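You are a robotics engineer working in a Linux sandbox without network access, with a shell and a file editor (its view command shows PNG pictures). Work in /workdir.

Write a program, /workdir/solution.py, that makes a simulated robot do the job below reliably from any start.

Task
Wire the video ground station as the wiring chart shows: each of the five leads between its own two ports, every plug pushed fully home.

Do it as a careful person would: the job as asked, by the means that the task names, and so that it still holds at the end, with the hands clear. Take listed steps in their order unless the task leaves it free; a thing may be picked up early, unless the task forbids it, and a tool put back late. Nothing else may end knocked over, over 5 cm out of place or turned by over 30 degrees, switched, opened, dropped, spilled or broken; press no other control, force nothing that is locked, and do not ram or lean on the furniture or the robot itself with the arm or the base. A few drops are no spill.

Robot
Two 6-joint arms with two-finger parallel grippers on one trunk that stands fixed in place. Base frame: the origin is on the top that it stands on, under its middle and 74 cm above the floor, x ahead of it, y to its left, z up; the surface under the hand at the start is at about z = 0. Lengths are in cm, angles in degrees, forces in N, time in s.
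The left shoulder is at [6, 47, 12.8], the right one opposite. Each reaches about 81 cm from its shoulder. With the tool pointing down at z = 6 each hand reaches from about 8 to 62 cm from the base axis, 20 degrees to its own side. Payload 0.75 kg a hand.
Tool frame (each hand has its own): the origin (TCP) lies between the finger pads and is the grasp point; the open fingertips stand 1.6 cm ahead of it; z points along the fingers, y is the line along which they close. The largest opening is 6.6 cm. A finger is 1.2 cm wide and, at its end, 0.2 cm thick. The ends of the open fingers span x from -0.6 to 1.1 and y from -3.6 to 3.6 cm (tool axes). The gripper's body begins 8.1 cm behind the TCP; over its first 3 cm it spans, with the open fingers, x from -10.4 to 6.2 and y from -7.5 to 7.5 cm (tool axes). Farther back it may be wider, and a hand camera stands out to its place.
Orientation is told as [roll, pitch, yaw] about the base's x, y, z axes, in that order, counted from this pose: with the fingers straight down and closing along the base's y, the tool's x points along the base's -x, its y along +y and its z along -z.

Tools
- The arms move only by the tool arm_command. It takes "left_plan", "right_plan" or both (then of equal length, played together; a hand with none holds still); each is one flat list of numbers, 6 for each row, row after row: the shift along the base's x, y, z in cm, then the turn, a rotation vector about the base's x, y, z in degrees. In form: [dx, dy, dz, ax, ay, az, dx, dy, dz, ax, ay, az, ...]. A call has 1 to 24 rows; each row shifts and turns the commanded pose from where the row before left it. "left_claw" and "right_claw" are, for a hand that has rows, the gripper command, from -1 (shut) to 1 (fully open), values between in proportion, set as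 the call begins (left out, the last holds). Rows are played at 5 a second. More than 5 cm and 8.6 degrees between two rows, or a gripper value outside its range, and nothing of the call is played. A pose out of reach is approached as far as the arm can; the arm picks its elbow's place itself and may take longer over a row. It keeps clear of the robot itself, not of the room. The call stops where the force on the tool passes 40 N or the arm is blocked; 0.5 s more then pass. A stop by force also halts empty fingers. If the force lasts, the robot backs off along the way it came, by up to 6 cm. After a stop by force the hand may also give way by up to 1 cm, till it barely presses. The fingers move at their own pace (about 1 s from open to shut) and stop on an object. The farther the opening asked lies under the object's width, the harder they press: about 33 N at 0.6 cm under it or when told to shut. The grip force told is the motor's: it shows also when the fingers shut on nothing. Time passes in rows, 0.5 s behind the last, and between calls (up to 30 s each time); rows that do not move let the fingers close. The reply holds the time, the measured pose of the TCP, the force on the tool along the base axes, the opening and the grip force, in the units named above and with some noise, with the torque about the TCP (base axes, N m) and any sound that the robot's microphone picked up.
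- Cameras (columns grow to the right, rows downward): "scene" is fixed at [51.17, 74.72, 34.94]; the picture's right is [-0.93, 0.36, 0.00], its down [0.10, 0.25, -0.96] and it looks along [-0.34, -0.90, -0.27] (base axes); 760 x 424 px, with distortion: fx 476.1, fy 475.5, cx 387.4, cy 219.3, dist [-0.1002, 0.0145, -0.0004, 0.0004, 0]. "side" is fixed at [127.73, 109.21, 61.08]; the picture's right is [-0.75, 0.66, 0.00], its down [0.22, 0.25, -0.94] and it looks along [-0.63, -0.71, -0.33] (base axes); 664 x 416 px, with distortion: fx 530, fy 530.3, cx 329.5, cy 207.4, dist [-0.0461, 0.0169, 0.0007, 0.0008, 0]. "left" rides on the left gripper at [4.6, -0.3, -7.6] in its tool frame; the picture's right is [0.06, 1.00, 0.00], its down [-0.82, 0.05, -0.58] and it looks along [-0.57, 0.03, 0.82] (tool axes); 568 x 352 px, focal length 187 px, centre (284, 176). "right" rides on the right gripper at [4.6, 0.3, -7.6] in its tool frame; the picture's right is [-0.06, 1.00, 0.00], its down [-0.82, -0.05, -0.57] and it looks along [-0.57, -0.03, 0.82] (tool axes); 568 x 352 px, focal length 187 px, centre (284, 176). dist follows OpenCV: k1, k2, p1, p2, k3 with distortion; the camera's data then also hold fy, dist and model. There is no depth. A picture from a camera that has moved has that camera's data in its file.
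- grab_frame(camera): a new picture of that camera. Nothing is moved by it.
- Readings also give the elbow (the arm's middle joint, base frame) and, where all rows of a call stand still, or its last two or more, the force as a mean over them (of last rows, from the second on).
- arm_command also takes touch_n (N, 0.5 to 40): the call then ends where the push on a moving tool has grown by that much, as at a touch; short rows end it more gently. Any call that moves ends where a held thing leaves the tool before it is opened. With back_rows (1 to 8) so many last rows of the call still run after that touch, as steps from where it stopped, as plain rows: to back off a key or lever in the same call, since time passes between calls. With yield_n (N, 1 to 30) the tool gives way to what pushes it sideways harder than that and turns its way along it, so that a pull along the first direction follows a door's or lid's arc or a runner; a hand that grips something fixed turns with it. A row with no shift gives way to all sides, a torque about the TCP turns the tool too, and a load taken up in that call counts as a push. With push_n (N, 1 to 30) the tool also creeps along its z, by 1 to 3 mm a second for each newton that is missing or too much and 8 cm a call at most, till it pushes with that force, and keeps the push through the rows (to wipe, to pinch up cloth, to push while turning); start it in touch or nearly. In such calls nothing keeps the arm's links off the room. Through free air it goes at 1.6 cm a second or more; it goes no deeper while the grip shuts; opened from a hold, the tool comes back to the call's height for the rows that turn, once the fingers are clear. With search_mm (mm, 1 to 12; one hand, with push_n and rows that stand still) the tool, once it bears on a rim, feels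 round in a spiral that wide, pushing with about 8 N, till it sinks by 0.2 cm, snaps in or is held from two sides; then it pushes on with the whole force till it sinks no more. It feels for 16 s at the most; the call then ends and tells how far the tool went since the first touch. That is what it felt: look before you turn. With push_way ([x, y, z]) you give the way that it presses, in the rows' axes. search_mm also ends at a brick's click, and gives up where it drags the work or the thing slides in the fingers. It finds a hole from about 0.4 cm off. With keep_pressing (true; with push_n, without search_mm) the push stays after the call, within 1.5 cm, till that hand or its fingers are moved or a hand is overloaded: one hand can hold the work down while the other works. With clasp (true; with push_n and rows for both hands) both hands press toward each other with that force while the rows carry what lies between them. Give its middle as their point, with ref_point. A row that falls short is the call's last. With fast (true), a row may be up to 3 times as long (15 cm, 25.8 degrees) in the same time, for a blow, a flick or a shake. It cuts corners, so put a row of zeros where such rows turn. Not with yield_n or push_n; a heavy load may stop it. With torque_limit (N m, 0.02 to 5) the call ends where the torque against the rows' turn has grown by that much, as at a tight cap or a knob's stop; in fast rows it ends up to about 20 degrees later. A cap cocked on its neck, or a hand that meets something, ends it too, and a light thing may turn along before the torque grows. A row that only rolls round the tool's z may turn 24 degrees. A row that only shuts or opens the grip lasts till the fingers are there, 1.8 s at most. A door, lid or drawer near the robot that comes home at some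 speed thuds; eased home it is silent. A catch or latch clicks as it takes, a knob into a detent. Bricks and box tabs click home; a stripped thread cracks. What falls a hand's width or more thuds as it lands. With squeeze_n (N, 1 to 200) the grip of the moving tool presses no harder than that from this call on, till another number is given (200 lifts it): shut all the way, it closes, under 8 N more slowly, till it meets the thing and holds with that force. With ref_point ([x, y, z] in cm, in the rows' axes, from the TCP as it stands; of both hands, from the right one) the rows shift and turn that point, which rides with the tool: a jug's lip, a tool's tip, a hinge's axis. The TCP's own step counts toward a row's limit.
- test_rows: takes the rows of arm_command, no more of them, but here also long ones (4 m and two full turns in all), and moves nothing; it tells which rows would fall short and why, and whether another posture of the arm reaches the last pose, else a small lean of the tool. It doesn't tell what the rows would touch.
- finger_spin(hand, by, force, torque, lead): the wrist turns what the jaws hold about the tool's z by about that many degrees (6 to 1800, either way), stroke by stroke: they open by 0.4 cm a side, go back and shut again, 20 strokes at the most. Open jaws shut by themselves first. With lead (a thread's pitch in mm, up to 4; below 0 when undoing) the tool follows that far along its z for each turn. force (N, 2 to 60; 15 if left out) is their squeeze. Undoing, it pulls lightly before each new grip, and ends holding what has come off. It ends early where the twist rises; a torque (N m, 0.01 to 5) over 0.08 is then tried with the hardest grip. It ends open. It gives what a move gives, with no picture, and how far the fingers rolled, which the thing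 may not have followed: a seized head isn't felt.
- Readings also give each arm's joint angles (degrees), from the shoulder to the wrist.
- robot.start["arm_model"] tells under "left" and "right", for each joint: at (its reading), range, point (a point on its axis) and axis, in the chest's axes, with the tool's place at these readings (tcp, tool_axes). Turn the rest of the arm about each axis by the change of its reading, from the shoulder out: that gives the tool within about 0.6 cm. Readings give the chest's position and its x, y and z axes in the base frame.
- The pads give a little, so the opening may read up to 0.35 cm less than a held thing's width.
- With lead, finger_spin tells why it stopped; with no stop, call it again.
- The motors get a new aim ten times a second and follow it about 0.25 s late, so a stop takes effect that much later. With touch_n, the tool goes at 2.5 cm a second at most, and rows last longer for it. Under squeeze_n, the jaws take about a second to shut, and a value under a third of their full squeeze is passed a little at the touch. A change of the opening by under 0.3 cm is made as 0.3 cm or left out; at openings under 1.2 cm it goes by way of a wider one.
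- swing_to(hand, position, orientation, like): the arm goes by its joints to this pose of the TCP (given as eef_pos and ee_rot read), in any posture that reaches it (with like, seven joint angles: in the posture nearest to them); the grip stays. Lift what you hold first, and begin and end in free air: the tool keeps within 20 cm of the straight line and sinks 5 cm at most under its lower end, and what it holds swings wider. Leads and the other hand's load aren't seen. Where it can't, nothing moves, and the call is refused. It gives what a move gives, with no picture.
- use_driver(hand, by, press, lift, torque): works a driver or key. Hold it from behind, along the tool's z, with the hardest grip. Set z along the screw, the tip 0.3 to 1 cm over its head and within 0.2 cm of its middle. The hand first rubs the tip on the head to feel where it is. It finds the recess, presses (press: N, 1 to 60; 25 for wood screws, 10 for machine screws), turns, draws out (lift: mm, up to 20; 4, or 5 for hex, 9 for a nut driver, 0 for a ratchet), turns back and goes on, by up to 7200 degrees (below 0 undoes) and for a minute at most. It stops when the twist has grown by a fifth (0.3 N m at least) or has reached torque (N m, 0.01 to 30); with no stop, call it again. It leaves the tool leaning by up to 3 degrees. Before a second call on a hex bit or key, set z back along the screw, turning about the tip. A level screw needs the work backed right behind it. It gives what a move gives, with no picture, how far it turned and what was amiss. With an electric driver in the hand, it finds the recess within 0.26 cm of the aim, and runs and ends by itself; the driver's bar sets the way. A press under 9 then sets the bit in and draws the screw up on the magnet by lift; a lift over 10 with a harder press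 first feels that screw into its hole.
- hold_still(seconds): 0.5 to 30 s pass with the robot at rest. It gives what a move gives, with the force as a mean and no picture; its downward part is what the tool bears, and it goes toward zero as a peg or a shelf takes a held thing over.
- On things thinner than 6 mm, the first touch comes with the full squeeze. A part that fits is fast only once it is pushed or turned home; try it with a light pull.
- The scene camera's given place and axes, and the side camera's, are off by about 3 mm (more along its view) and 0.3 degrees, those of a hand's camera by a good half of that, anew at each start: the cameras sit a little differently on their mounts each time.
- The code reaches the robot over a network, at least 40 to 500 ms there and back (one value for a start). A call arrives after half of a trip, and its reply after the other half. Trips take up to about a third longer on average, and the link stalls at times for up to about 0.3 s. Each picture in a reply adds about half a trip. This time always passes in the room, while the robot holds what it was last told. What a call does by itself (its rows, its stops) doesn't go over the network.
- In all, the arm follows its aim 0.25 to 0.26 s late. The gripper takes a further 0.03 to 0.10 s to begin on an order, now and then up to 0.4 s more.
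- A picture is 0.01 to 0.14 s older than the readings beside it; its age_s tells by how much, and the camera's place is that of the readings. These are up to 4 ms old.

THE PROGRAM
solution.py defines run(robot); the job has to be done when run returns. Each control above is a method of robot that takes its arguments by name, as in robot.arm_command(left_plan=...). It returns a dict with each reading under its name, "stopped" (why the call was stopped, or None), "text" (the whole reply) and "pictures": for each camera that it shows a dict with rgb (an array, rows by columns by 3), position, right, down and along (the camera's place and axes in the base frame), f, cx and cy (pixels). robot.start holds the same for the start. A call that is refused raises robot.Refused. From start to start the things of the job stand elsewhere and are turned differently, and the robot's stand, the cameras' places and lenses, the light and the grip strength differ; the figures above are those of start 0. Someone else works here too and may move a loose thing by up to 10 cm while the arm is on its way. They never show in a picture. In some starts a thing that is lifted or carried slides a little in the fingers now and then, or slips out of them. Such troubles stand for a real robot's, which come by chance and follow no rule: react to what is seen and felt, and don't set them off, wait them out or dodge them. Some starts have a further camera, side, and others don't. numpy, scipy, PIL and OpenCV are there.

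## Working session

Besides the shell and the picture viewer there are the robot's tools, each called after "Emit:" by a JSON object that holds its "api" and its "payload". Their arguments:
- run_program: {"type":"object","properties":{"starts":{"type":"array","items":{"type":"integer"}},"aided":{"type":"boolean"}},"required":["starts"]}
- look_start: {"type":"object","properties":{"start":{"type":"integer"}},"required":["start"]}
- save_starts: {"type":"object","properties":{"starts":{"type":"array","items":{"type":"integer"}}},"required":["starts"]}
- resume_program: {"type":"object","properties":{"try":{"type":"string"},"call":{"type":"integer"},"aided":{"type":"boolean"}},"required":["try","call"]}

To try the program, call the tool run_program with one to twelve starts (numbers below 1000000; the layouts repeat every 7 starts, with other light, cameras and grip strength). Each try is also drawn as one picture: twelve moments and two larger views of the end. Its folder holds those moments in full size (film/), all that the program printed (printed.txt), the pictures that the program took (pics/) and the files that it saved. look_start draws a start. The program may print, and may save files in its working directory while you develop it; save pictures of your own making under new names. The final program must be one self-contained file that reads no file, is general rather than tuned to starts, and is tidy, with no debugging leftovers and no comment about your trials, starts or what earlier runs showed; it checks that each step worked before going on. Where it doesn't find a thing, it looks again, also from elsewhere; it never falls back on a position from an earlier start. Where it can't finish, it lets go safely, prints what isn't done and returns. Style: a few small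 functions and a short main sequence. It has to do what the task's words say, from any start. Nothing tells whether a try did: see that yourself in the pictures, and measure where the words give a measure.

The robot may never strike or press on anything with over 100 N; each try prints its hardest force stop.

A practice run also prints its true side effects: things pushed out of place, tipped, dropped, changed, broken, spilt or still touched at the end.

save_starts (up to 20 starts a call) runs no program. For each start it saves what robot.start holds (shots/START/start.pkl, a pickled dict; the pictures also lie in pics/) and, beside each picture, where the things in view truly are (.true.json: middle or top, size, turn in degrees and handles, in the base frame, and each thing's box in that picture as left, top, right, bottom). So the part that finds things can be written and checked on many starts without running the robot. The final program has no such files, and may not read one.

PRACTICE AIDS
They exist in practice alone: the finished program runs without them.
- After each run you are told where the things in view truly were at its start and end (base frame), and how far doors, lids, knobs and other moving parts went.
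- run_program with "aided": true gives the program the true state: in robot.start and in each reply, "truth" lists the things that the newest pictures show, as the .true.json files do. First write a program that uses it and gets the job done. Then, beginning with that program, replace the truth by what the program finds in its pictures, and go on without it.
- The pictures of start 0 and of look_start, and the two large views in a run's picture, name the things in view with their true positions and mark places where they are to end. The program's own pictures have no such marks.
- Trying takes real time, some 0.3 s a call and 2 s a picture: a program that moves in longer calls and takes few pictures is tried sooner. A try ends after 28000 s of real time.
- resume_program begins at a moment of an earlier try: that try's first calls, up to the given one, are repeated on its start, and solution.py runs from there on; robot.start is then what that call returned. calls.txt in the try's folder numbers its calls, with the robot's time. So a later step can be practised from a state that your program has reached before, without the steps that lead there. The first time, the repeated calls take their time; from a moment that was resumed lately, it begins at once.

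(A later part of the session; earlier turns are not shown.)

```bash
cd /workdir; ls -R runs | head -80; cat runs/002_start1/calls.txt; grep -v -E '^(chest|right_elbow|left_elbow|right_torque|left_torque|right_grasp|left_grasp)' runs/002_start1/printed.txt | cut -c1-400 | head -120
```

```text
runs:
002_start1

runs/002_start1:
calls.txt
film
film.png
log.pkl
pics
printed.txt
solution.py

runs/002_start1/film:
00_0s.png
01_7s.png
02_7s.png
03_11s.png
04_13s.png
05_13s.png
06_15s.png
07_15s.png
08_17s.png
09_19s.png
10_19s.png
11_19s.png

runs/002_start1/pics:
000_left.json
000_left.png
000_right.json
000_right.png
000_scene.json
000_scene.png
000_side.json
000_side.png
010_right.json
010_right.png
012_left.json
012_left.png
013_scene.json
013_scene.png
015_left.json
015_left.png
016_scene.json
016_scene.png
018_left.json
018_left.png
019_scene.json
019_scene.png
021_left.json
021_left.png
022_scene.json
022_scene.png
024_left.json
024_left.png
025_scene.json
025_scene.png
1 1.1 s arm_command
2 2.2 s arm_command
3 3.2 s arm_command
4 3.4 s test_rows
5 3.6 s test_rows
6 3.8 s test_rows
7 4.0 s test_rows
8 7.5 s swing_to
9 7.7 s grab_frame
10 10.9 s swing_to
11 11.1 s grab_frame
12 11.3 s grab_frame
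13 12.7 s swing_to
14 12.9 s grab_frame
15 13.2 s grab_frame
16 14.5 s swing_to
17 14.7 s grab_frame
18 14.9 s grab_frame
19 16.5 s swing_to
20 16.7 s grab_frame
21 16.9 s grab_frame
22 18.6 s swing_to
23 18.8 s grab_frame
24 19.1 s grab_frame
['Refused', 'start']
== start
t: 0.0
left_eef_pos: [31.85, 15.21, 24.5]
left_ee_rot: [0.7, 0.6, -0.2]
left_contact_force: [-0.4, 0.3, 0.4]
left_opening: 6.59
left_joint angles: [50.9, 10.8, 0.0, 72.8, 0.0, 97.3, 50.6]
right_eef_pos: [33.31, -11.47, 24.47]
right_ee_rot: [-0.6, 0.4, 0.3]
right_contact_force: [-0.9, -0.1, 0.0]
right_opening: 6.59
right_joint angles: [52.5, 19.3, 0.0, 60.6, 0.0, 100.9, 52.1]
['scene', 'right', 'left', 'side'] ['stopped', 't', 'left_eef_pos', 'left_ee_rot', 'left_contact_force', 'left_torque', 'left_opening', 'left_grasp_force', 'left_joint angles', 'left_elbow', 'right_eef_pos', 'right_ee_rot', 'right_contact_force', 'right_torque', 'right_opening', 'right_grasp_force', 'right_joint angles', 'right_elbow', 'chest position', 'chest axes', 'truth', 'arm_model']
== mv
t: 1.1
left_eef_pos: [31.87, 15.15, 22.41]
left_ee_rot: [0.9, 0.8, -0.2]
left_contact_force: [4.3, -6.7, 3.3]
left_opening: 6.59
left_joint angles: [50.9, 10.8, 0.0, 76.8, 0.1, 93.6, 50.6]
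right_eef_pos: [33.3, -11.49, 24.48]
right_ee_rot: [-0.6, 0.4, 0.3]
right_contact_force: [-1.8, -3.2, -2.8]
right_opening: 6.59
right_joint angles: [52.5, 19.3, 0.0, 60.6, 0.0, 100.9, 52.1]
left joints allow a turn about the tool's z of: [220.0, -120.0]
[] ['stopped', 't', 'left_eef_pos', 'left_ee_rot', 'left_contact_force', 'left_torque', 'left_opening', 'left_grasp_force', 'left_joint angles', 'left_elbow', 'right_eef_pos', 'right_ee_rot', 'right_contact_force', 'right_torque', 'right_opening', 'right_grasp_force', 'right_joint angles', 'right_elbow', "left joints allow a turn about the tool's z of", 'chest position', 'chest axes', 'truth']
== mv0
t: 2.2
left_eef_pos: [31.87, 15.16, 22.38]
left_ee_rot: [0.9, 0.8, -0.2]
left_contact_force: [4.1, -5.5, 3.1]
left_mean force: [4.26, -5.65, 3.01]
left_opening: 6.59
left_joint angles: [50.9, 10.8, 0.0, 76.9, 0.1, 93.5, 50.6]
right_eef_pos: [33.3, -11.49, 24.49]
right_ee_rot: [-0.6, 0.4, 0.3]
right_contact_force: [-2.4, -3.0, -2.9]
right_mean force: [-2.62, -3.35, -2.72]
right_opening: 6.59
right_joint angles: [52.5, 19.3, 0.0, 60.5, 0.0, 100.9, 52.1]
left joints allow a turn about the tool's z of: [220.0, -120.0]
[] ['stopped', 't', 'left_eef_pos', 'left_ee_rot', 'left_contact_force', 'left_mean force', 'left_torque', 'left_opening', 'left_grasp_force', 'left_joint angles', 'left_elbow', 'right_eef_pos', 'right_ee_rot', 'right_contact_force', 'right_mean force', 'right_torque', 'right_opening', 'right_grasp_force', 'right_joint angles', 'right_elbow', "left joints allow a turn about the tool's z of", 'ches
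== mv0
t: 3.2
left_eef_pos: [31.86, 15.17, 22.37]
left_ee_rot: [0.9, 0.8, -0.2]
left_contact_force: [2.9, -3.9, 3.0]
left_mean force: [4.01, -5.17, 2.89]
left_opening: 6.59
left_joint angles: [50.9, 10.8, 0.0, 76.9, 0.1, 93.5, 50.6]
right_eef_pos: [33.3, -11.49, 24.5]
right_ee_rot: [-0.6, 0.4, 0.3]
right_contact_force: [-2.8, -2.5, -2.2]
right_mean force: [-2.31, -3.05, -2.26]
right_opening: 6.59
right_joint angles: [52.5, 19.3, 0.0, 60.5, 0.0, 101.0, 52.1]
left joints allow a turn about the tool's z of: [220.0, -120.0]
[] ['stopped', 't', 'left_eef_pos', 'left_ee_rot', 'left_contact_force', 'left_mean force', 'left_torque', 'left_opening', 'left_grasp_force', 'left_joint angles', 'left_elbow', 'right_eef_pos', 'right_ee_rot', 'right_contact_force', 'right_mean force', 'right_torque', 'right_opening', 'right_grasp_force', 'right_joint angles', 'right_elbow', "left joints allow a turn about the tool's z of", 'ches
== test+
left hand would fall short: row 2 (row 2: joint 6 at its end (1 is at the shoulder); short by 0.2 cm and 55.0 degrees; another posture of the arm reaches the last pose)
[] ['stopped', 'left hand would fall short', 'truth']
== test-
every row is in reach
[] ['stopped', 'every row is in reach', 'truth']
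== test+
every row is in reach
[] ['stopped', 'every row is in reach', 'truth']
== test-
right hand would fall short: row 2 (row 2: joint 6 at its end (1 is at the shoulder); short by 0.1 cm and 57.0 degrees; another posture of the arm reaches the last pose)
[] ['stopped', 'right hand would fall short', 'truth']
== swing
t: 7.5
left_eef_pos: [31.84, 15.2, 22.36]
left_ee_rot: [0.9, 0.8, -0.2]
left_contact_force: [2.9, -3.7, 1.6]
left_opening: 6.59
left_joint angles: [50.9, 10.7, 0.0, 77.1, 0.1, 93.5, 50.6]
right_eef_pos: [30.01, -34.89, 23.48]
right_ee_rot: [0.6, -1.0, 180.0]
right_contact_force: [4.7, 3.1, 2.1]
right_opening: 6.59
right_joint angles: [26.9, -16.3, 0.0, 105.9, -0.1, 91.5, -153.1]
[] ['stopped', 't', 'left_eef_pos', 'left_ee_rot', 'left_contact_force', 'left_torque', 'left_opening', 'left_grasp_force', 'left_joint angles', 'left_elbow', 'right_eef_pos', 'right_ee_rot', 'right_contact_force', 'right_torque', 'right_opening', 'right_grasp_force', 'right_joint angles', 'right_elbow', 'chest position', 'chest axes', 'truth']
== grab
taken
['right'] ['stopped', 'taken', 'truth']
== swing
t: 10.9
left_eef_pos: [30.14, 14.96, 18.96]
left_ee_rot: [-1.5, -1.0, -179.6]
left_contact_force: [5.3, -6.8, 2.2]
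left_opening: 6.59
left_joint angles: [53.1, 9.5, 0.0, 85.3, -0.1, 87.0, -126.5]
right_eef_pos: [30.02, -34.94, 23.49]
right_ee_rot: [0.6, -1.0, 180.0]
right_contact_force: [3.3, 1.7, 1.0]
right_opening: 6.59
right_joint angles: [26.8, -16.3, 0.0, 106.0, -0.1, 91.5, -153.3]
[] ['stopped', 't', 'left_eef_pos', 'left_ee_rot', 'left_contact_force', 'left_torque', 'left_opening', 'left_grasp_force', 'left_joint angles', 'left_elbow', 'right_eef_pos', 'right_ee_rot', 'right_contact_force', 'right_torque', 'right_opening', 'right_grasp_force', 'right_joint angles', 'right_elbow', 'chest position', 'chest axes', 'truth']
== grab
taken
['left'] ['stopped', 'taken', 'truth']
== grab
taken
['scene'] ['stopped', 'taken', 'truth']
== swing
t: 12.7
left_eef_pos: [22.01, 18.03, 9.87]
left_ee_rot: [-0.6, -29.7, -179.8]
left_contact_force: [0.8, -1.6, 3.0]
left_opening: 6.59
left_joint angles: [48.4, 12.4, 0.0, 104.6, 21.4, 84.6, -137.8]
right_eef_pos: [30.01, -34.94, 23.49]
right_ee_rot: [0.6, -1.0, 180.0]
right_contact_force: [2.4, 1.9, 1.3]
right_opening: 6.59
right_joint angles: [26.7, -16.4, 0.0, 106.0, -0.1, 91.5, -153.3]
[] ['stopped', 't', 'left_eef_pos', 'left_ee_rot', 'left_contact_force', 'left_torque', 'left_opening', 'left_grasp_force', 'left_joint angles', 'left_elbow', 'right_eef_pos', 'right_ee_rot', 'right_contact_force', 'right_torque', 'right_opening', 'right_grasp_force', 'right_joint angles', 'right_elbow', 'chest position', 'chest axes', 'truth']
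```

```bash
cd /workdir; cat > mont.py <<'EOF'
import sys,cv2,numpy as np
# usage: mont.py out scale cols files...
out,sc,cols=sys.argv[1],float(sys.argv[2]),int(sys.argv[3])
ims=[]
for f in sys.argv[4:]:
    crop=None
    if '@' in f: f,c=f.split('@'); crop=list(map(int,c.split(',')))
    im=cv2.imread(f)
    if crop: im=im[crop[1]:crop[3],crop[0]:crop[2]]
    im=cv2.resize(im,None,fx=sc,fy=sc,interpolation=cv2.INTER_CUBIC if sc>=1 else cv2.INTER_AREA)
    cv2.putText(im,f.split('/')[-1][:-4],(3,12),0,0.4,(0,255,255),1)
    ims.append(im)
H=max(i.shape[0] for i in ims);W=max(i.shape[1] for i in ims)
rows=(len(ims)+cols-1)//cols
M=np.zeros((rows*H,cols*W,3),np.uint8)
for k,i in enumerate(ims): M[k//cols*H:k//cols*H+i.shape[0],k%cols*W:k%cols*W+i.shape[1]]=i
cv2.imwrite(out,M)
EOF
P=runs/002_start1/pics; python3 mont.py v/a.png 1.4 2 $P/010_right.png $P/012_left.png $P/015_left.png $P/018_left.png $P/021_left.png $P/024_left.png; python3 mont.py v/b.png 1 2 $P/013_scene.png $P/019_scene.png $P/022_scene.png $P/025_scene.png; python3 -c "
import pickle
L=pickle.load(open('runs/002_start1/log.pkl','rb'))
for t,r in L:
    if t=='grab' and 'left' in r['pictures']:
        print({k:v for k,v in r['pictures']['left'].items() if k!='rgb'}); print(r['truth'] if len(r['truth'])<6 else [x['name'] for x in r['truth']])
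"
```

```text
{'position': array([34.84, 15.01, 26.47]), 'right': array([ 0.0663, -0.9974, -0.0272]), 'down': array([-0.8061, -0.0697,  0.5875]), 'along': array([-0.588 , -0.017 , -0.8087]), 'f': 187.2, 'cx': 284.0, 'cy': 176.0, 'age_s': 0.088}
['blue lead', 'blue plug', 'blue plug', 'red lead', 'red plug', 'red plug', 'white lead', 'white plug', 'white plug', 'yellow lead', 'yellow plug', 'yellow plug', 'green lead', 'green plug', 'green plug']
{'position': array([29.72, 18.2 , 14.12]), 'right': array([ 0.0505, -0.998 , -0.0387]), 'down': array([-0.4219, -0.0564,  0.9048]), 'along': array([-0.9053, -0.0294, -0.4239]), 'f': 187.2, 'cx': 284.0, 'cy': 176.0, 'age_s': 0.093}
['blue lead', 'blue plug', 'blue plug', 'red lead', 'red plug', 'red plug', 'white lead', 'white plug', 'white plug', 'yellow lead', 'yellow plug', 'yellow plug', 'green lead', 'green plug', 'green plug', 'wiring chart']
{'position': array([23.91, 18.3 ,  8.88]), 'right': array([ 0.048 , -0.9979, -0.0423]), 'down': array([-0.4143, -0.0584,  0.9083]), 'along': array([-0.9089, -0.0261, -0.4163]), 'f': 187.2, 'cx': 284.0, 'cy': 176.0, 'age_s': 0.082}
['blue lead', 'blue plug', 'blue plug', 'red lead', 'red plug', 'red plug', 'white lead', 'white plug', 'white plug', 'yellow lead', 'yellow plug', 'yellow plug', 'green lead', 'green plug', 'green plug', 'wiring chart']
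{'position': array([23.75,  5.6 ,  8.63]), 'right': array([ 0.0486, -0.9976, -0.0484]), 'down': array([-0.4153, -0.0642,  0.9074]), 'along': array([-0.9084, -0.024 , -0.4175]), 'f': 187.2, 'cx': 284.0, 'cy': 176.0, 'age_s': 0.104}
['blue lead', 'blue plug', 'blue plug', 'red lead', 'red plug', 'red plug', 'white lead', 'white plug', 'white plug', 'yellow lead', 'yellow plug', 'yellow plug', 'green lead', 'green plug', 'green plug', 'wiring chart']
{'position': array([23.88, -4.46,  8.36]), 'right': array([ 0.0517, -0.9973, -0.051 ]), 'down': array([-0.4163, -0.0679,  0.9067]), 'along': array([-0.9077, -0.0257, -0.4188]), 'f': 187.2, 'cx': 284.0, 'cy': 176.0, 'age_s': 0.093}
['blue lead', 'blue plug', 'blue plug', 'red lead', 'red plug', 'red plug', 'white lead', 'white plug', 'white plug', 'yellow lead', 'yellow plug', 'yellow plug', 'green lead', 'green plug', 'green plug', 'wiring chart']
```

View /workdir/v/a.png

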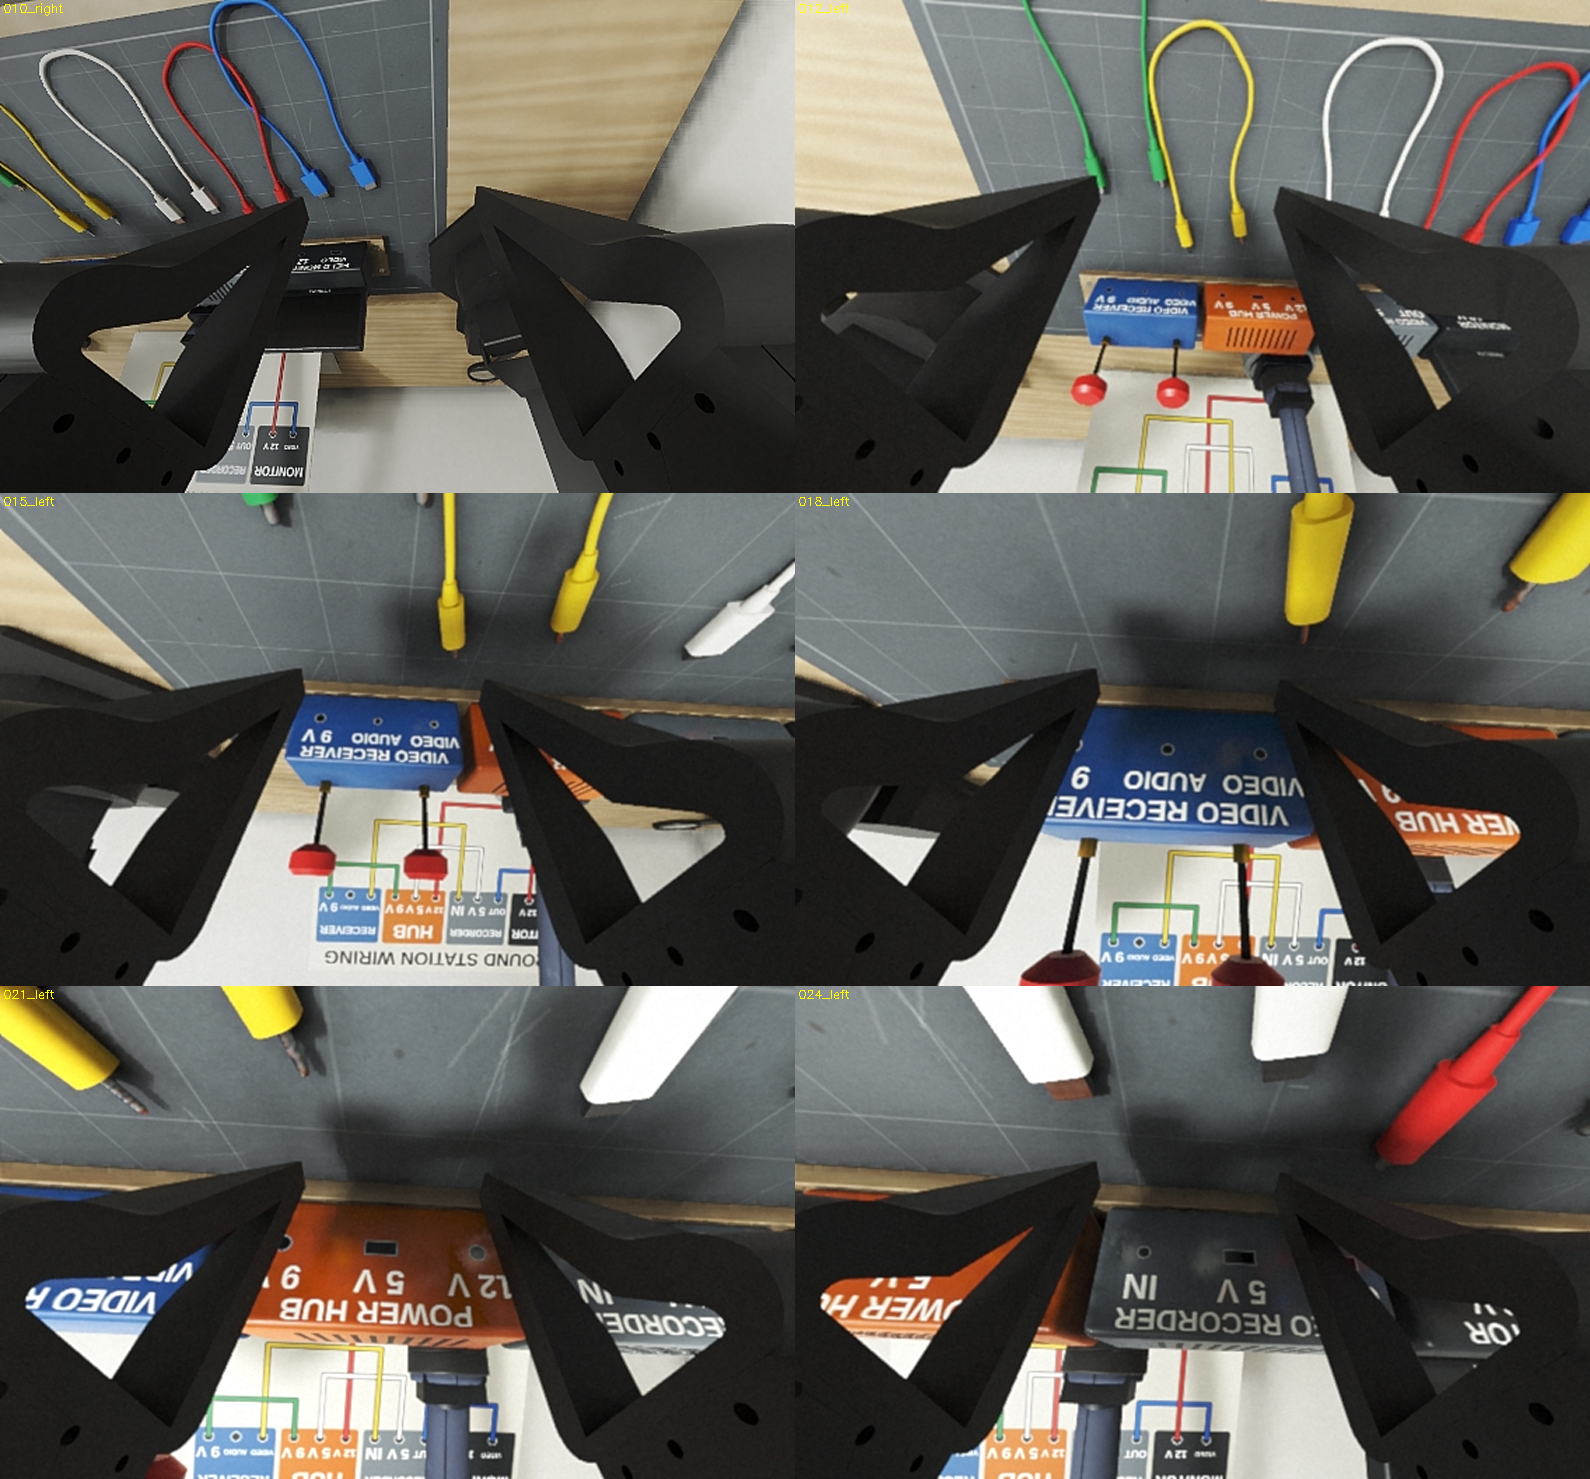

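View /workdir/v/b.png

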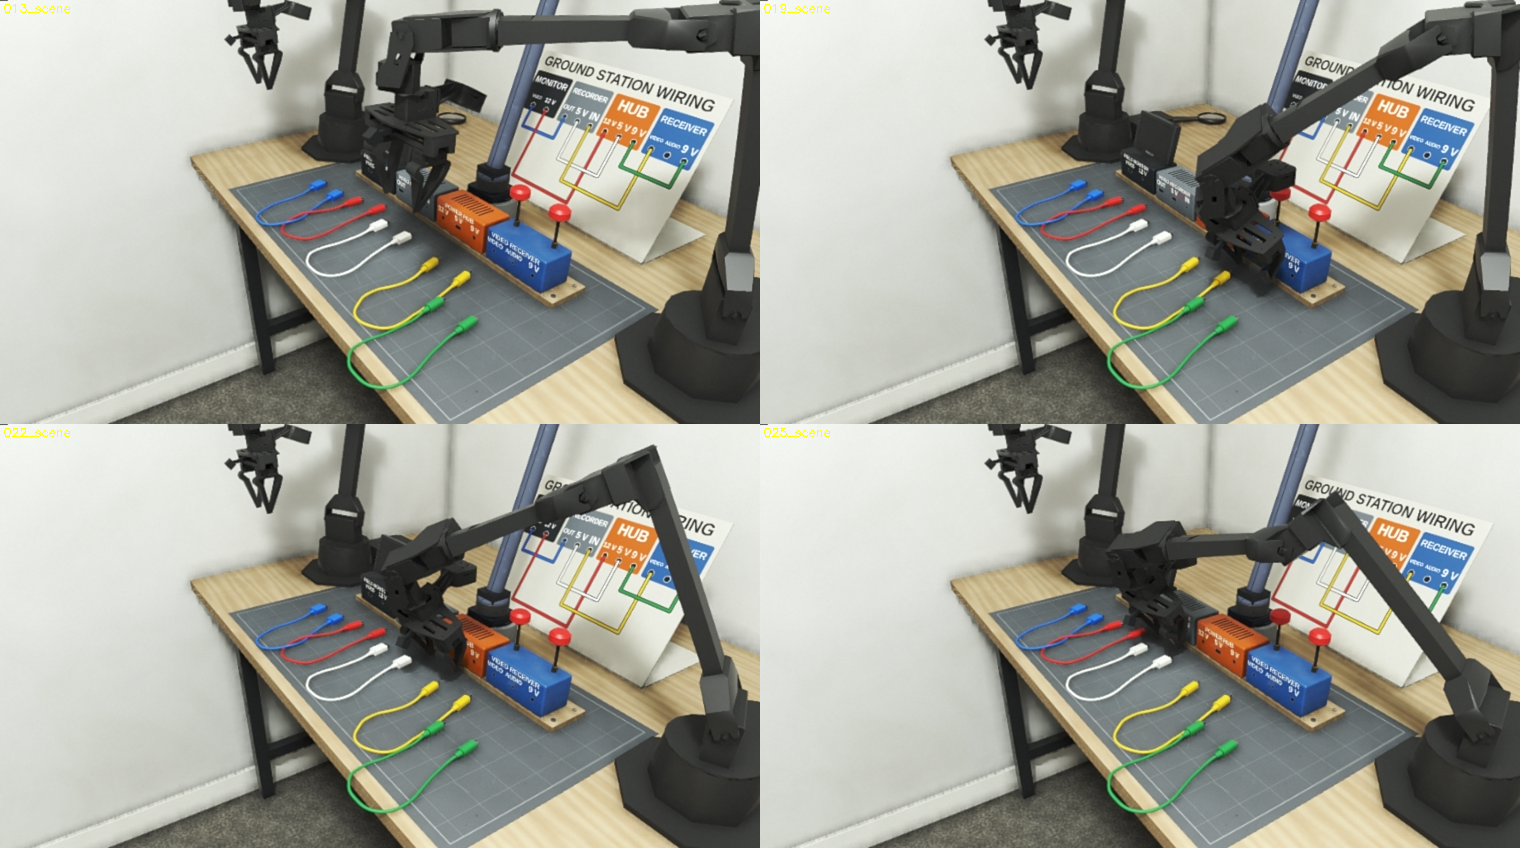

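```bash
cd /workdir; cat > dev.py <<'EOF'
import numpy as np, cv2, json, pickle
from scipy.spatial.transform import Rotation as Rot
def KD(p):
    K=np.array([[p['f'],0,p['cx']],[0,p.get('fy',p['f']),p['cy']],[0,0,1.]]); D=np.array(p.get('dist',np.zeros(5)),float); return K,D
def Rc(p):
    R=np.array([p['right'],p['down'],p['along']],float).T
    u,s,vt=np.linalg.svd(R); return u@vt
def proj(p,X):
    K,D=KD(p); Xc=(np.asarray(X,float).reshape(-1,3)-np.array(p['position']))@Rc(p)
    return cv2.projectPoints(Xc,np.zeros(3),np.zeros(3),K,D)[0].reshape(-1,2)
def ray(p,uv):
    K,D=KD(p); n=cv2.undistortPoints(np.asarray(uv,float).reshape(-1,1,2),K,D).reshape(-1,2)
    d=np.c_[n,np.ones(len(n))]@Rc(p).T; return d/np.linalg.norm(d,axis=1)[:,None]
def tri(ps,uvs):
    A=np.zeros((3,3));b=np.zeros(3)
    for p,uv in zip(ps,uvs):
        d=ray(p,uv)[0];M=np.eye(3)-np.outer(d,d);A+=M;b+=M@np.array(p['position'])
    return np.linalg.solve(A,b)
def loadpic(f):
    p=json.load(open(f.replace('.png','.json'))); p['rgb']=cv2.imread(f)[...,::-1].copy(); return p
def ortho(p,o,u,v,nu,nv,res):
    a,b=np.meshgrid(np.arange(nu)*res,np.arange(nv)*res)
    X=np.array(o)+a[...,None]*np.array(u)+b[...,None]*np.array(v)
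    uv=proj(p,X).reshape(nv,nu,2).astype(np.float32)
    return cv2.remap(p['rgb'],uv[...,0],uv[...,1],cv2.INTER_CUBIC)
EOF
python3 -c "
from dev import *
rows=[]
for s in range(14):
    st=pickle.load(open(f'shots/{s}/start.pkl','rb'))
    ps=[st['pictures'][c] for c in('scene','side')]
    out=[]
    for g in ([6,14,12.5],[6,21,12.5]):
        uvs=[]
        for p in ps:
            im=p['rgb'].astype(int); m=((im[...,0]>1.9*im[...,1])&(im[...,0]>1.9*im[...,2])&(im[...,2]>0.75*im[...,1])&(im[...,0]>80)).astype(np.uint8)
            m=cv2.morphologyEx(m,cv2.MORPH_OPEN,np.ones((4,4)))
            n,l,S,c=cv2.connectedComponentsWithStats(m)
            e=proj(p,g)[0]; k=1+np.argmin(np.linalg.norm(c[1:]-e,axis=1)); uvs.append(c[k])
        out.append(tri(ps,uvs).round(1))
    print(s,out, [t['centre'] for t in json.load(open(f'shots/{s}/pics/000_side.true.json'))['things'] if 'chart' in t['name']])
    rows.append(ortho(ps[0],[10,-30,9],[0,1,0],[0,0,-1],1200,200,0.05))
cv2.imwrite('v/a.png',np.vstack(rows[:8])[...,::-1])
"
```

```text
0 [array([ 8.5, 14.9, 13. ]), array([ 8.2, 22.5, 12.8])] []
1 [array([ 5.2, 11.8, 11.1]), array([23. , 34. , 22.5])] []
2 [array([ 7.5, 14.3, 12.7]), array([ 7.7, 22.5, 12.7])] []
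3 [array([ 8.8, 15.5, 12.8]), array([ 8.9, 23.5, 12.8])] []
4 [array([ 1.6, 10.1, 10.1]), array([ 0.2, 17.2,  9.6])] []
5 [array([ 7.3, 13.2, 12.2]), array([ 6.6, 20.8, 11.9])] []
6 [array([ 8.1, 14.7, 12.3]), array([ 8. , 22.6, 12.3])] []Traceback (most recent call last):
  File "<string>", line 14, in <module>
    e=proj(p,g)[0]; k=1+np.argmin(np.linalg.norm(c[1:]-e,axis=1)); uvs.append(c[k])
                        ~~~~~~~~~^^^^^^^^^^^^^^^^^^^^^^^^^^^^^^^^
    return _wrapfunc(a, 'argmin', axis=axis, out=out, **kwds)
    return bound(*args, **kwds)
ValueError: attempt to get argmin of an empty sequence
```

View /workdir/v/a.png

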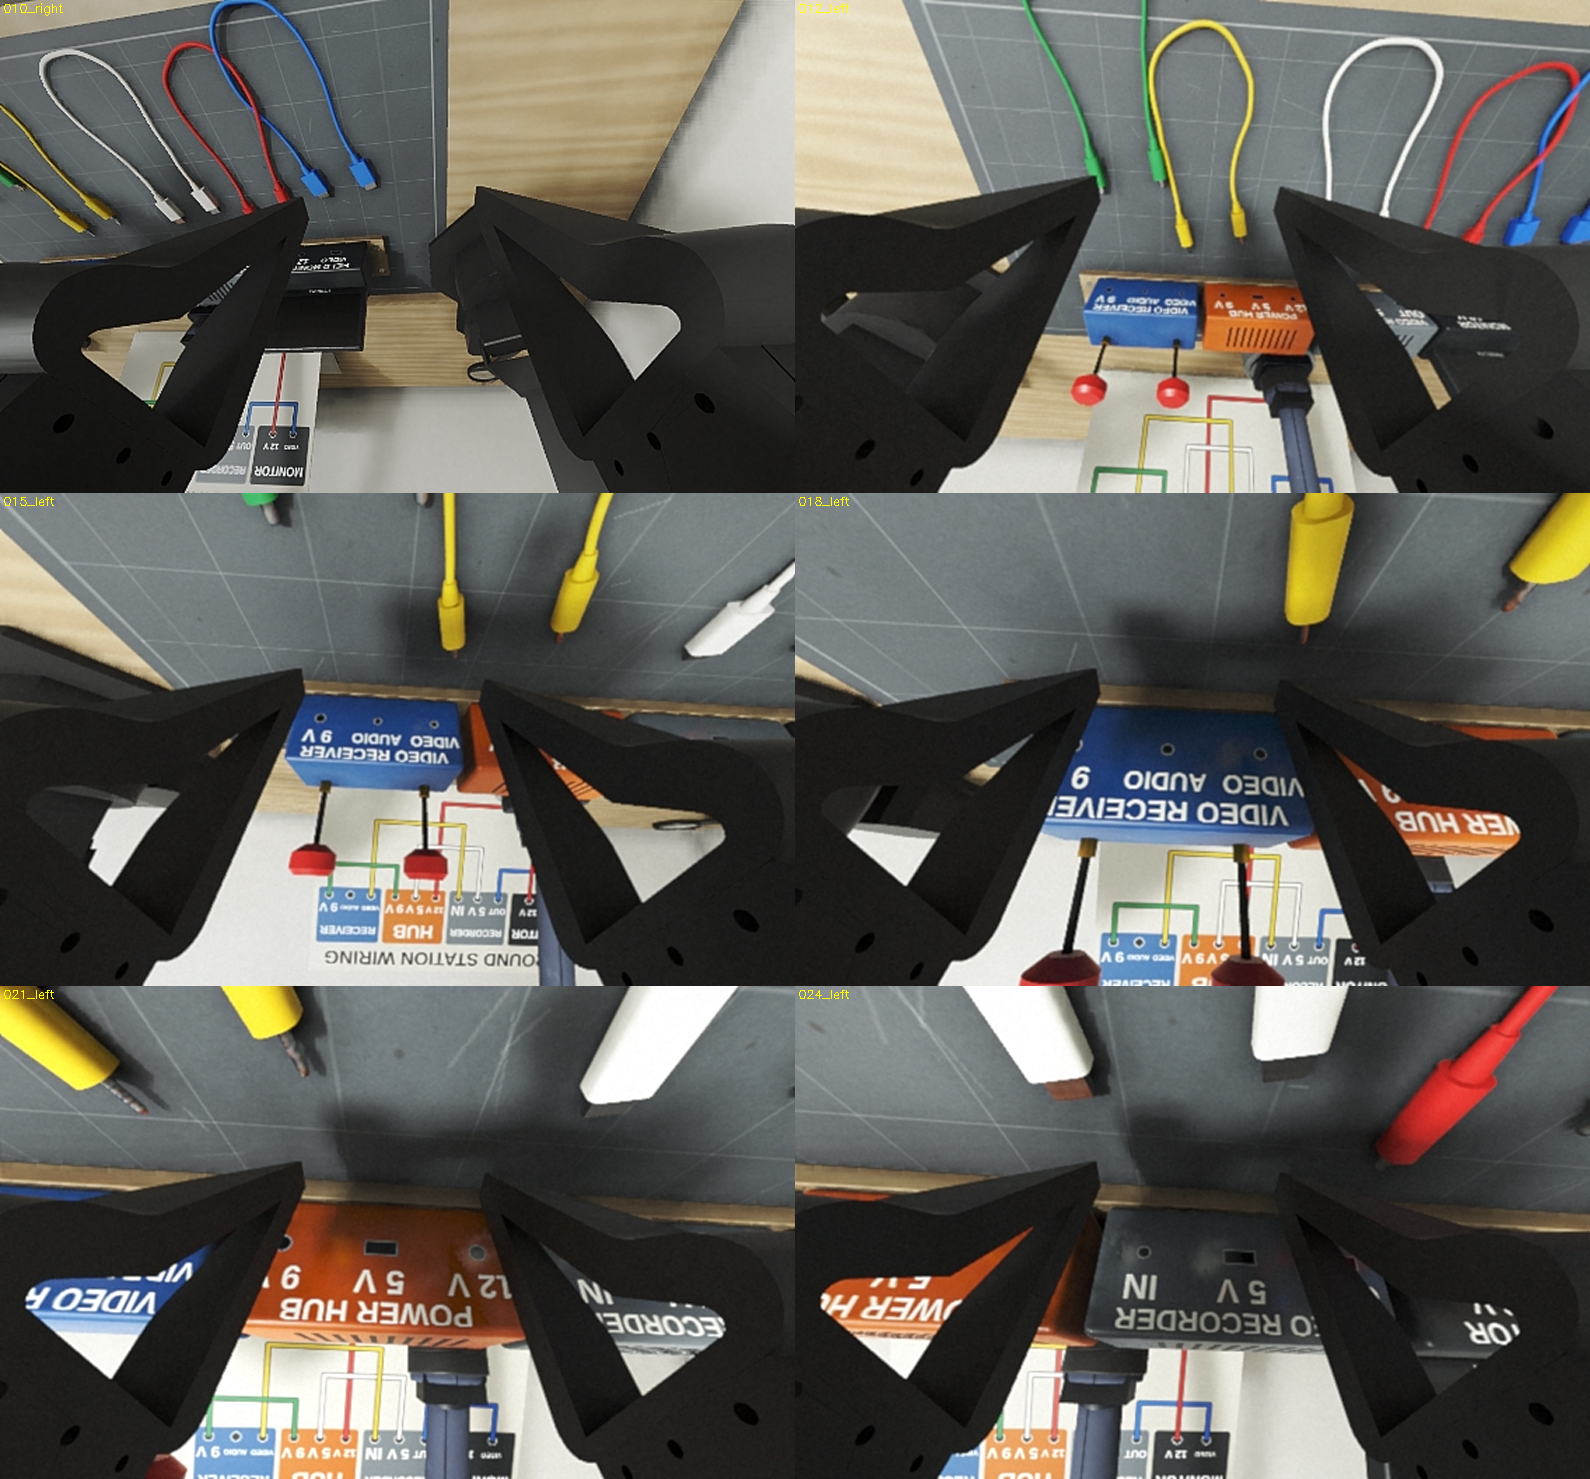

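```bash
cd /workdir; python3 -c "
from dev import *
rows=[];tops=[]
for s in [0,1,2,3,4,5,6,7,8,9]:
    st=pickle.load(open(f'shots/{s}/start.pkl','rb'))
    p=st['pictures']['scene']
    rows.append(ortho(p,[11.5,-30,9],[0,1,0],[0,0,-1],800,130,0.075))
    tops.append(ortho(p,[-5,-45,0],[0,1,0],[1,0,0],450,260,0.2))
cv2.imwrite('v/a.png',np.vstack(rows)[...,::-1])
cv2.imwrite('v/b.png',np.vstack([np.hstack(tops[i:i+3]) for i in (0,3,6)])[...,::-1])
"
```

```text
(no output)
```

View /workdir/v/a.png

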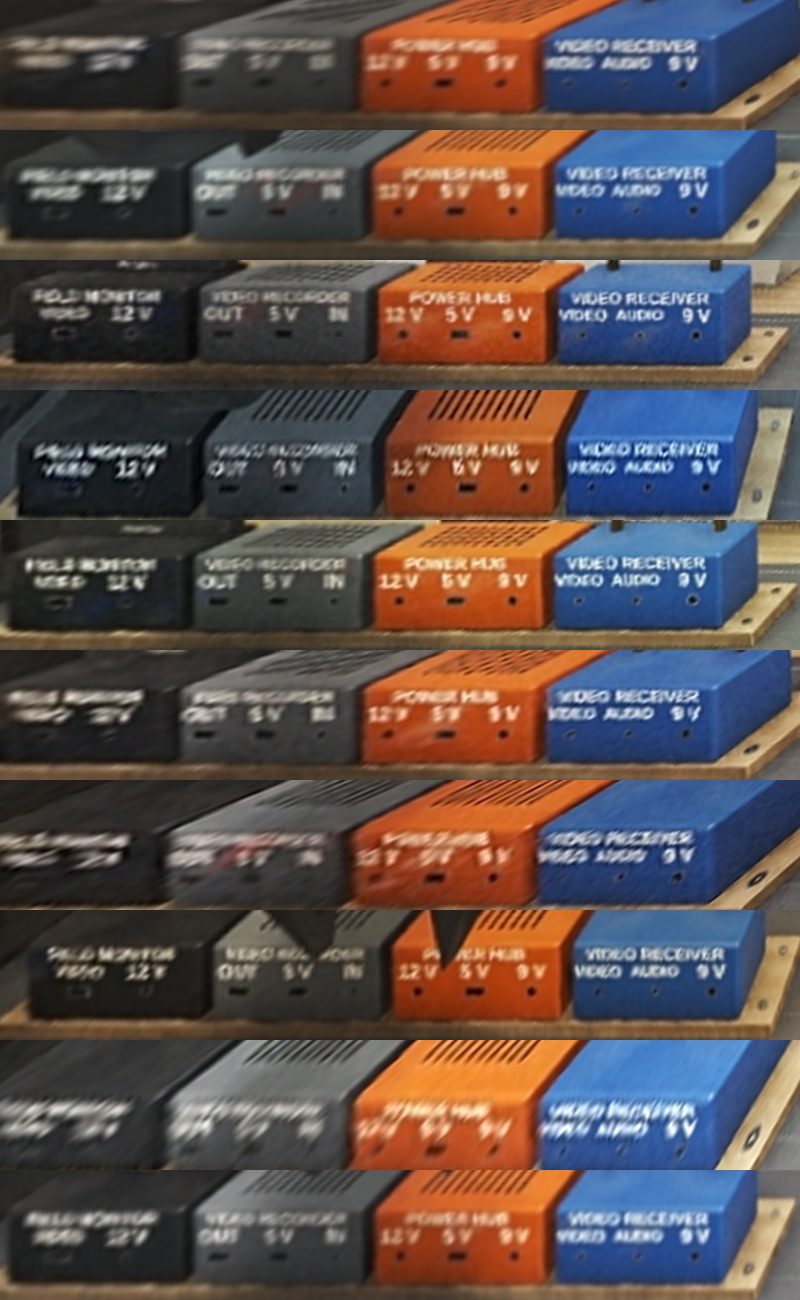

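View /workdir/v/b.png

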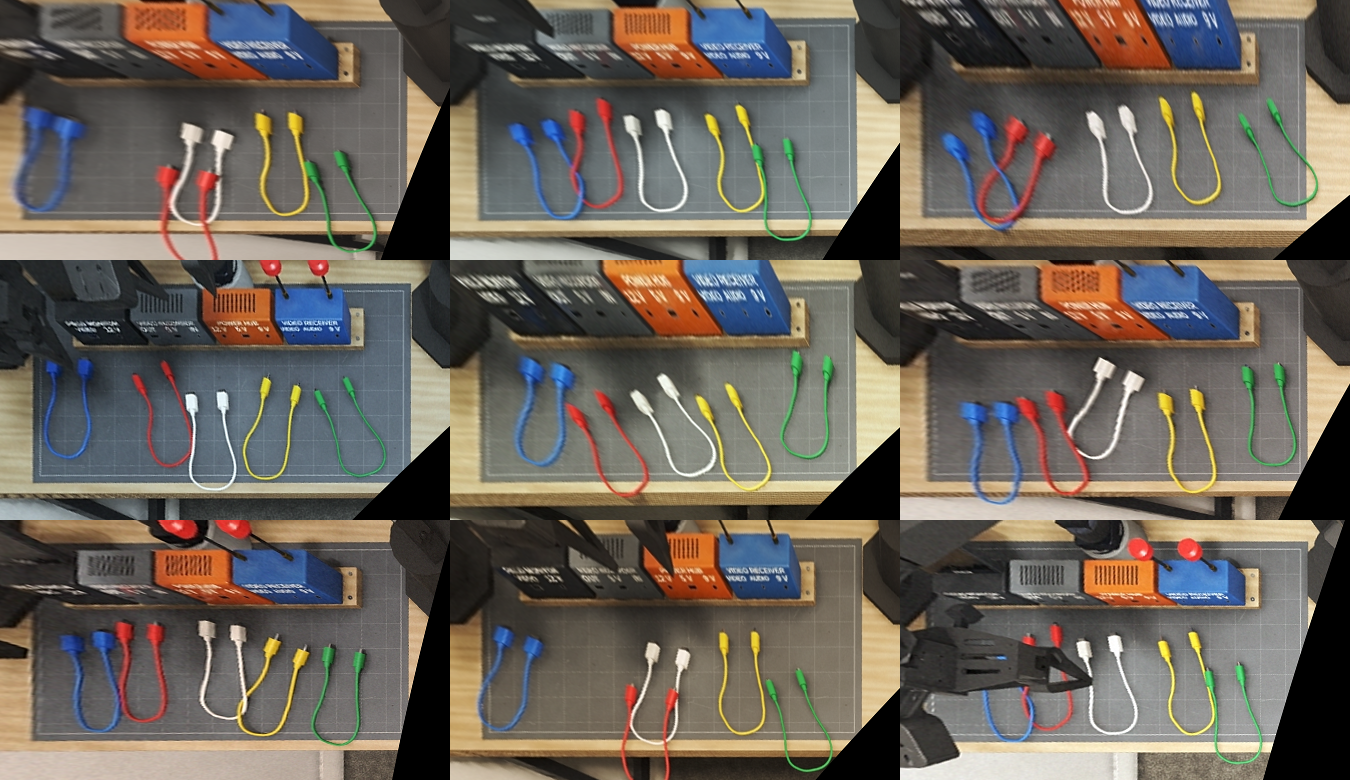

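```bash
cd /workdir; cat > base0.py <<'EOF'
import numpy as np, pickle, time
from scipy.spatial.transform import Rotation as Rot
LOG=[]
DOWN=np.diag([-1.,1,-1])
def rot(rpy): return Rot.from_euler('xyz',rpy,degrees=True).as_matrix()@DOWN
def rpy(R): return Rot.from_matrix(R@DOWN).as_euler('xyz',degrees=True)
class Arm:
    def __init__(s,robot,hand): s.robot=robot; s.h=hand; s.r=robot.start
    @property
    def p(s): return np.array(s.r[s.h+'_eef_pos'])
    @property
    def R(s): return rot(s.r[s.h+'_ee_rot'])
    def note(s,tag,r):
        s.r=r; h=s.h; LOG.append((tag,h,r))
        extra=[l for l in r['text'].split('\n') if not l.startswith(('left_','right_','chest','t:','left joints','right joints'))]
        print(f"{tag:10s} t={r['t']:.1f} {h[0]} p={r[h+'_eef_pos']} r={r[h+'_ee_rot']} F={r[h+'_contact_force']} o={r[h+'_opening']} g={r[h+'_grasp_force']}",r['stopped'] or '',extra or '')
        return r
    def rows(s,tag,rows,claw=None,**k):
        a={s.h+'_plan':[float(x) for x in np.ravel(rows)]}
        if claw is not None: a[s.h+'_claw']=claw
        return s.note(tag,s.robot.arm_command(**a,**k))
    def shift(s,tag,d,w=(0,0,0),step=2.5,still=0,**k):
        n=int(max(1,np.ceil(np.linalg.norm(d)/step),np.ceil(np.linalg.norm(w)/8)))
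        return s.rows(tag,[np.r_[d,w]/n]*n+[np.zeros(6)]*still,**k)
    def to(s,tag,p,R=None,**k):
        w=np.zeros(3) if R is None else Rot.from_matrix(R@s.R.T).as_rotvec(degrees=True)
        return s.shift(tag,np.array(p)-s.p,w,**k)
    def swing(s,p,o): return s.note('swing',s.robot.swing_to(hand=s.h,position=list(map(float,p)),orientation=list(map(float,o))))
    def grab(s,cam=None):
        r=s.robot.grab_frame(camera=cam or s.h); LOG.append(('grab',s.h,r)); return r
def truth(r,name): return [t for t in r.get('truth',[]) if t['name']==name]
def dump(): pickle.dump(LOG,open('log.pkl','wb'))
EOF
cat base0.py > solution.py; cat >> solution.py <<'EOF'
def run(robot):
    L=Arm(robot,'left'); Rr=Arm(robot,'right')
    t=truth(robot.start,'yellow plug')[1]; c=np.array(t['centre']); yaw=t['yaw']+90
    Rr.swing([30,-35,24],[0,0,180])
    R=rot([0,-30,yaw]); 
    L.swing([28,15,20],[0,0,180])
    L.to('above',c-R[:,2]*1.0+[0,0,5],R,claw=0.0); L.to('above',c-R[:,2]*1.0+[0,0,5],R); L.grab()
    L.to('above',c-R[:,2]*1.0+[0,0,2],R); L.grab()
    L.shift('touch',[0,0,-4],step=0.3,touch_n=4); L.grab(); L.grab('scene')
    L.shift('up',[0,0,0.2]); L.grab()
    L.rows('shut',[0]*6,claw=-1); r=L.grab(); print(truth(r,'yellow plug'))
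    L.shift('up',[0,0,3]); r=L.grab(); print(truth(r,'yellow plug')); L.grab('scene')
    R=rot([0,-30,180])
    L.to('port',[18,13.6,4],R); L.to('port',[18,13.6,4],R); r=L.grab(); print(truth(r,'yellow plug'))
    L.to('port',[16,13.6,4],R); L.to('port',[16,13.6,4],R); r=L.grab(); print(truth(r,'yellow plug'))
    for d in ([0,.1,0],[0,-.1,0],[0,0,.1],[0,0,-.1]):
        for i in range(5): L.shift('small',d)
    L.shift('touch',[-4,0,0],step=0.3,touch_n=3); r=L.grab(); print(truth(r,'yellow plug')); L.grab('scene')
    L.rows('search',[0]*12,push_n=20,search_mm=6,push_way=[-1,0,0]); r=L.grab(); print(truth(r,'yellow plug')); L.grab('scene')
    dump()
EOF
```

```text
(no output)
```

Emit:
{"api": "run_program", "payload": {"starts": [1], "aided": true}}

```text
start 1: the program ran to its end; ended at 61 s after 49 calls; force stops 0; side effects: station yellow lead b is still touched; picture: runs/003_start1/film.png
truly, at the start (base frame, cm): blue lead middle [32.2, -22.7, 0.4]; blue plug middle [22.5, -29.2, 0.6], turned 109.0 degrees; blue plug middle [21.8, -22.9, 0.6], turned 111.0 degrees; red lead middle [29.5, -14.7, 0.3]; red plug middle [19.9, -18.0, 0.7], turned 90.0 degrees; red plug middle [17.7, -12.7, 0.6], turned 94.0 degrees; white lead middle [30.7, -2.3, 0.2]; white plug middle [20.8, -7.3, 0.5], turned 100.0 degrees; white plug middle [19.7, -1.2, 0.5], turned 100.0 degrees; yellow lead middle [30.4, 13.5, 0.3]; yellow plug middle [20.5, 8.5, 0.6], turned 106.0 degrees; yellow plug middle [18.8, 14.4, 0.6], turned 106.0 degrees; green lead middle [36.6, 22.4, 0.2]; green plug middle [26.6, 17.4, 0.6], turned 100.0 degrees; green plug middle [25.5, 23.5, 0.6], turned 100.0 degrees
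truly, at the end (base frame, cm): blue lead middle [32.2, -22.7, 0.4]; blue plug middle [22.5, -29.2, 0.6], turned 109.0 degrees; blue plug middle [21.8, -22.9, 0.6], turned 111.0 degrees; red lead middle [29.5, -14.7, 0.3]; red plug middle [19.9, -18.0, 0.7], turned 90.0 degrees; red plug middle [17.7, -12.7, 0.6], turned 94.0 degrees; white lead middle [30.7, -2.3, 0.2]; white plug middle [20.8, -7.3, 0.5], turned 100.0 degrees; white plug middle [19.7, -1.2, 0.5], turned 100.0 degrees; yellow lead middle [28.3, 12.8, 1.0]; yellow plug middle [20.5, 8.5, 0.6], turned 103.0 degrees; yellow plug middle [15.1, 13.1, 3.1], turned 93.0 degrees; green lead middle [36.6, 22.4, 0.2]; green plug middle [26.6, 17.4, 0.6], turned 100.0 degrees; green plug middle [25.5, 23.5, 0.6], turned 100.0 degrees; wiring chart middle [-19.6, 7.2, 13.3], turned 87.0 degrees
=[0.2, -30.1, -179.8] F=[0.9, -1.0, -2.6] o=1.15 g=33.1  
small      t=29.6 l p=[15.9, 13.94, 4.08] r=[0.2, -30.1, -179.8] F=[0.1, 0.3, -1.8] o=1.15 g=32.7  
small      t=30.5 l p=[15.87, 13.92, 4.1] r=[0.2, -30.1, -179.8] F=[-0.4, 1.9, -0.1] o=1.15 g=33.1  
small      t=31.4 l p=[15.85, 13.89, 4.11] r=[0.2, -30.1, -179.8] F=[-0.9, 1.1, -0.8] o=1.15 g=33.3  
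small      t=32.3 l p=[15.83, 13.87, 4.12] r=[0.2, -30.1, -179.7] F=[-1.6, 1.6, -1.3] o=1.15 g=33.0  
small      t=33.2 l p=[15.84, 13.84, 4.16] r=[0.2, -30.1, -179.7] F=[-1.9, 2.8, -2.0] o=1.15 g=33.2  
small      t=34.1 l p=[15.84, 13.81, 4.26] r=[0.1, -30.2, -179.7] F=[-1.4, 1.9, -2.8] o=1.15 g=32.5  
small      t=35.0 l p=[15.84, 13.81, 4.28] r=[0.1, -30.2, -179.6] F=[-0.8, -0.2, -2.6] o=1.15 g=32.6  
small      t=35.9 l p=[15.81, 13.85, 4.3] r=[-0.1, -30.3, -179.5] F=[-0.6, 0.7, -3.6] o=1.15 g=33.0  
small      t=36.7 l p=[15.81, 13.84, 4.32] r=[0.0, -30.3, -179.5] F=[0.4, -0.2, -3.3] o=1.15 g=32.9  
small      t=37.6 l p=[15.82, 13.82, 4.34] r=[0.0, -30.2, -179.5] F=[-0.6, 1.2, -2.7] o=1.15 g=33.0  
small      t=38.5 l p=[15.85, 13.75, 4.35] r=[0.1, -30.2, -179.6] F=[-1.2, 2.3, -0.5] o=1.15 g=32.6  
small      t=39.4 l p=[15.93, 13.69, 4.33] r=[0.4, -30.0, -179.7] F=[0.4, 1.1, -0.2] o=1.15 g=33.0  
small      t=40.3 l p=[15.93, 13.67, 4.33] r=[0.4, -29.9, -179.7] F=[-1.6, 3.5, -0.8] o=1.15 g=33.4  
touch      t=41.7 l p=[15.61, 13.49, 4.19] r=[0.7, -29.8, -180.0] F=[-1.0, -0.2, -0.7] o=1.15 g=33.1 stopped in row 4 (left hand): the force on the tool changed by as much as was asked; the commanded pose now lies on the row's line, as far along as the tool got ["stopped in row 4 (left hand): the force on the tool changed by as much as was asked; the commanded pose now lies on the row's line, as far along as the tool got"]
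[{'name': 'yellow plug', 'centre': [20.5, 8.5, 0.6], 'size': [1.3, 1.3, 5.2], 'yaw': 105.0, 'tilt': 90, 'foot_top_z': [0.0, 1.3]}, {'name': 'yellow plug', 'centre': [15.1, 13.2, 2.2], 'size': [1.3, 1.3, 5.2], 'yaw': 90.0, 'tilt': 89, 'foot_top_z': [1.5, 2.9]}]
search     t=60.1 l p=[15.53, 13.54, 5.06] r=[0.9, -28.2, -177.4] F=[15.2, -10.0, -0.2] o=1.12 g=33.0  ['the left tool went since the first touch: [-0.05, -0.11, 1.04]']
[{'name': 'yellow plug', 'centre': [20.5, 8.5, 0.6], 'size': [1.3, 1.3, 5.2], 'yaw': 103.0, 'tilt': 90, 'foot_top_z': [0.0, 1.3]}, {'name': 'yellow plug', 'centre': [15.1, 13.1, 3.1], 'size': [1.3, 1.3, 5.2], 'yaw': 93.0, 'tilt': 88, 'foot_top_z': [2.3, 3.8]}]
```

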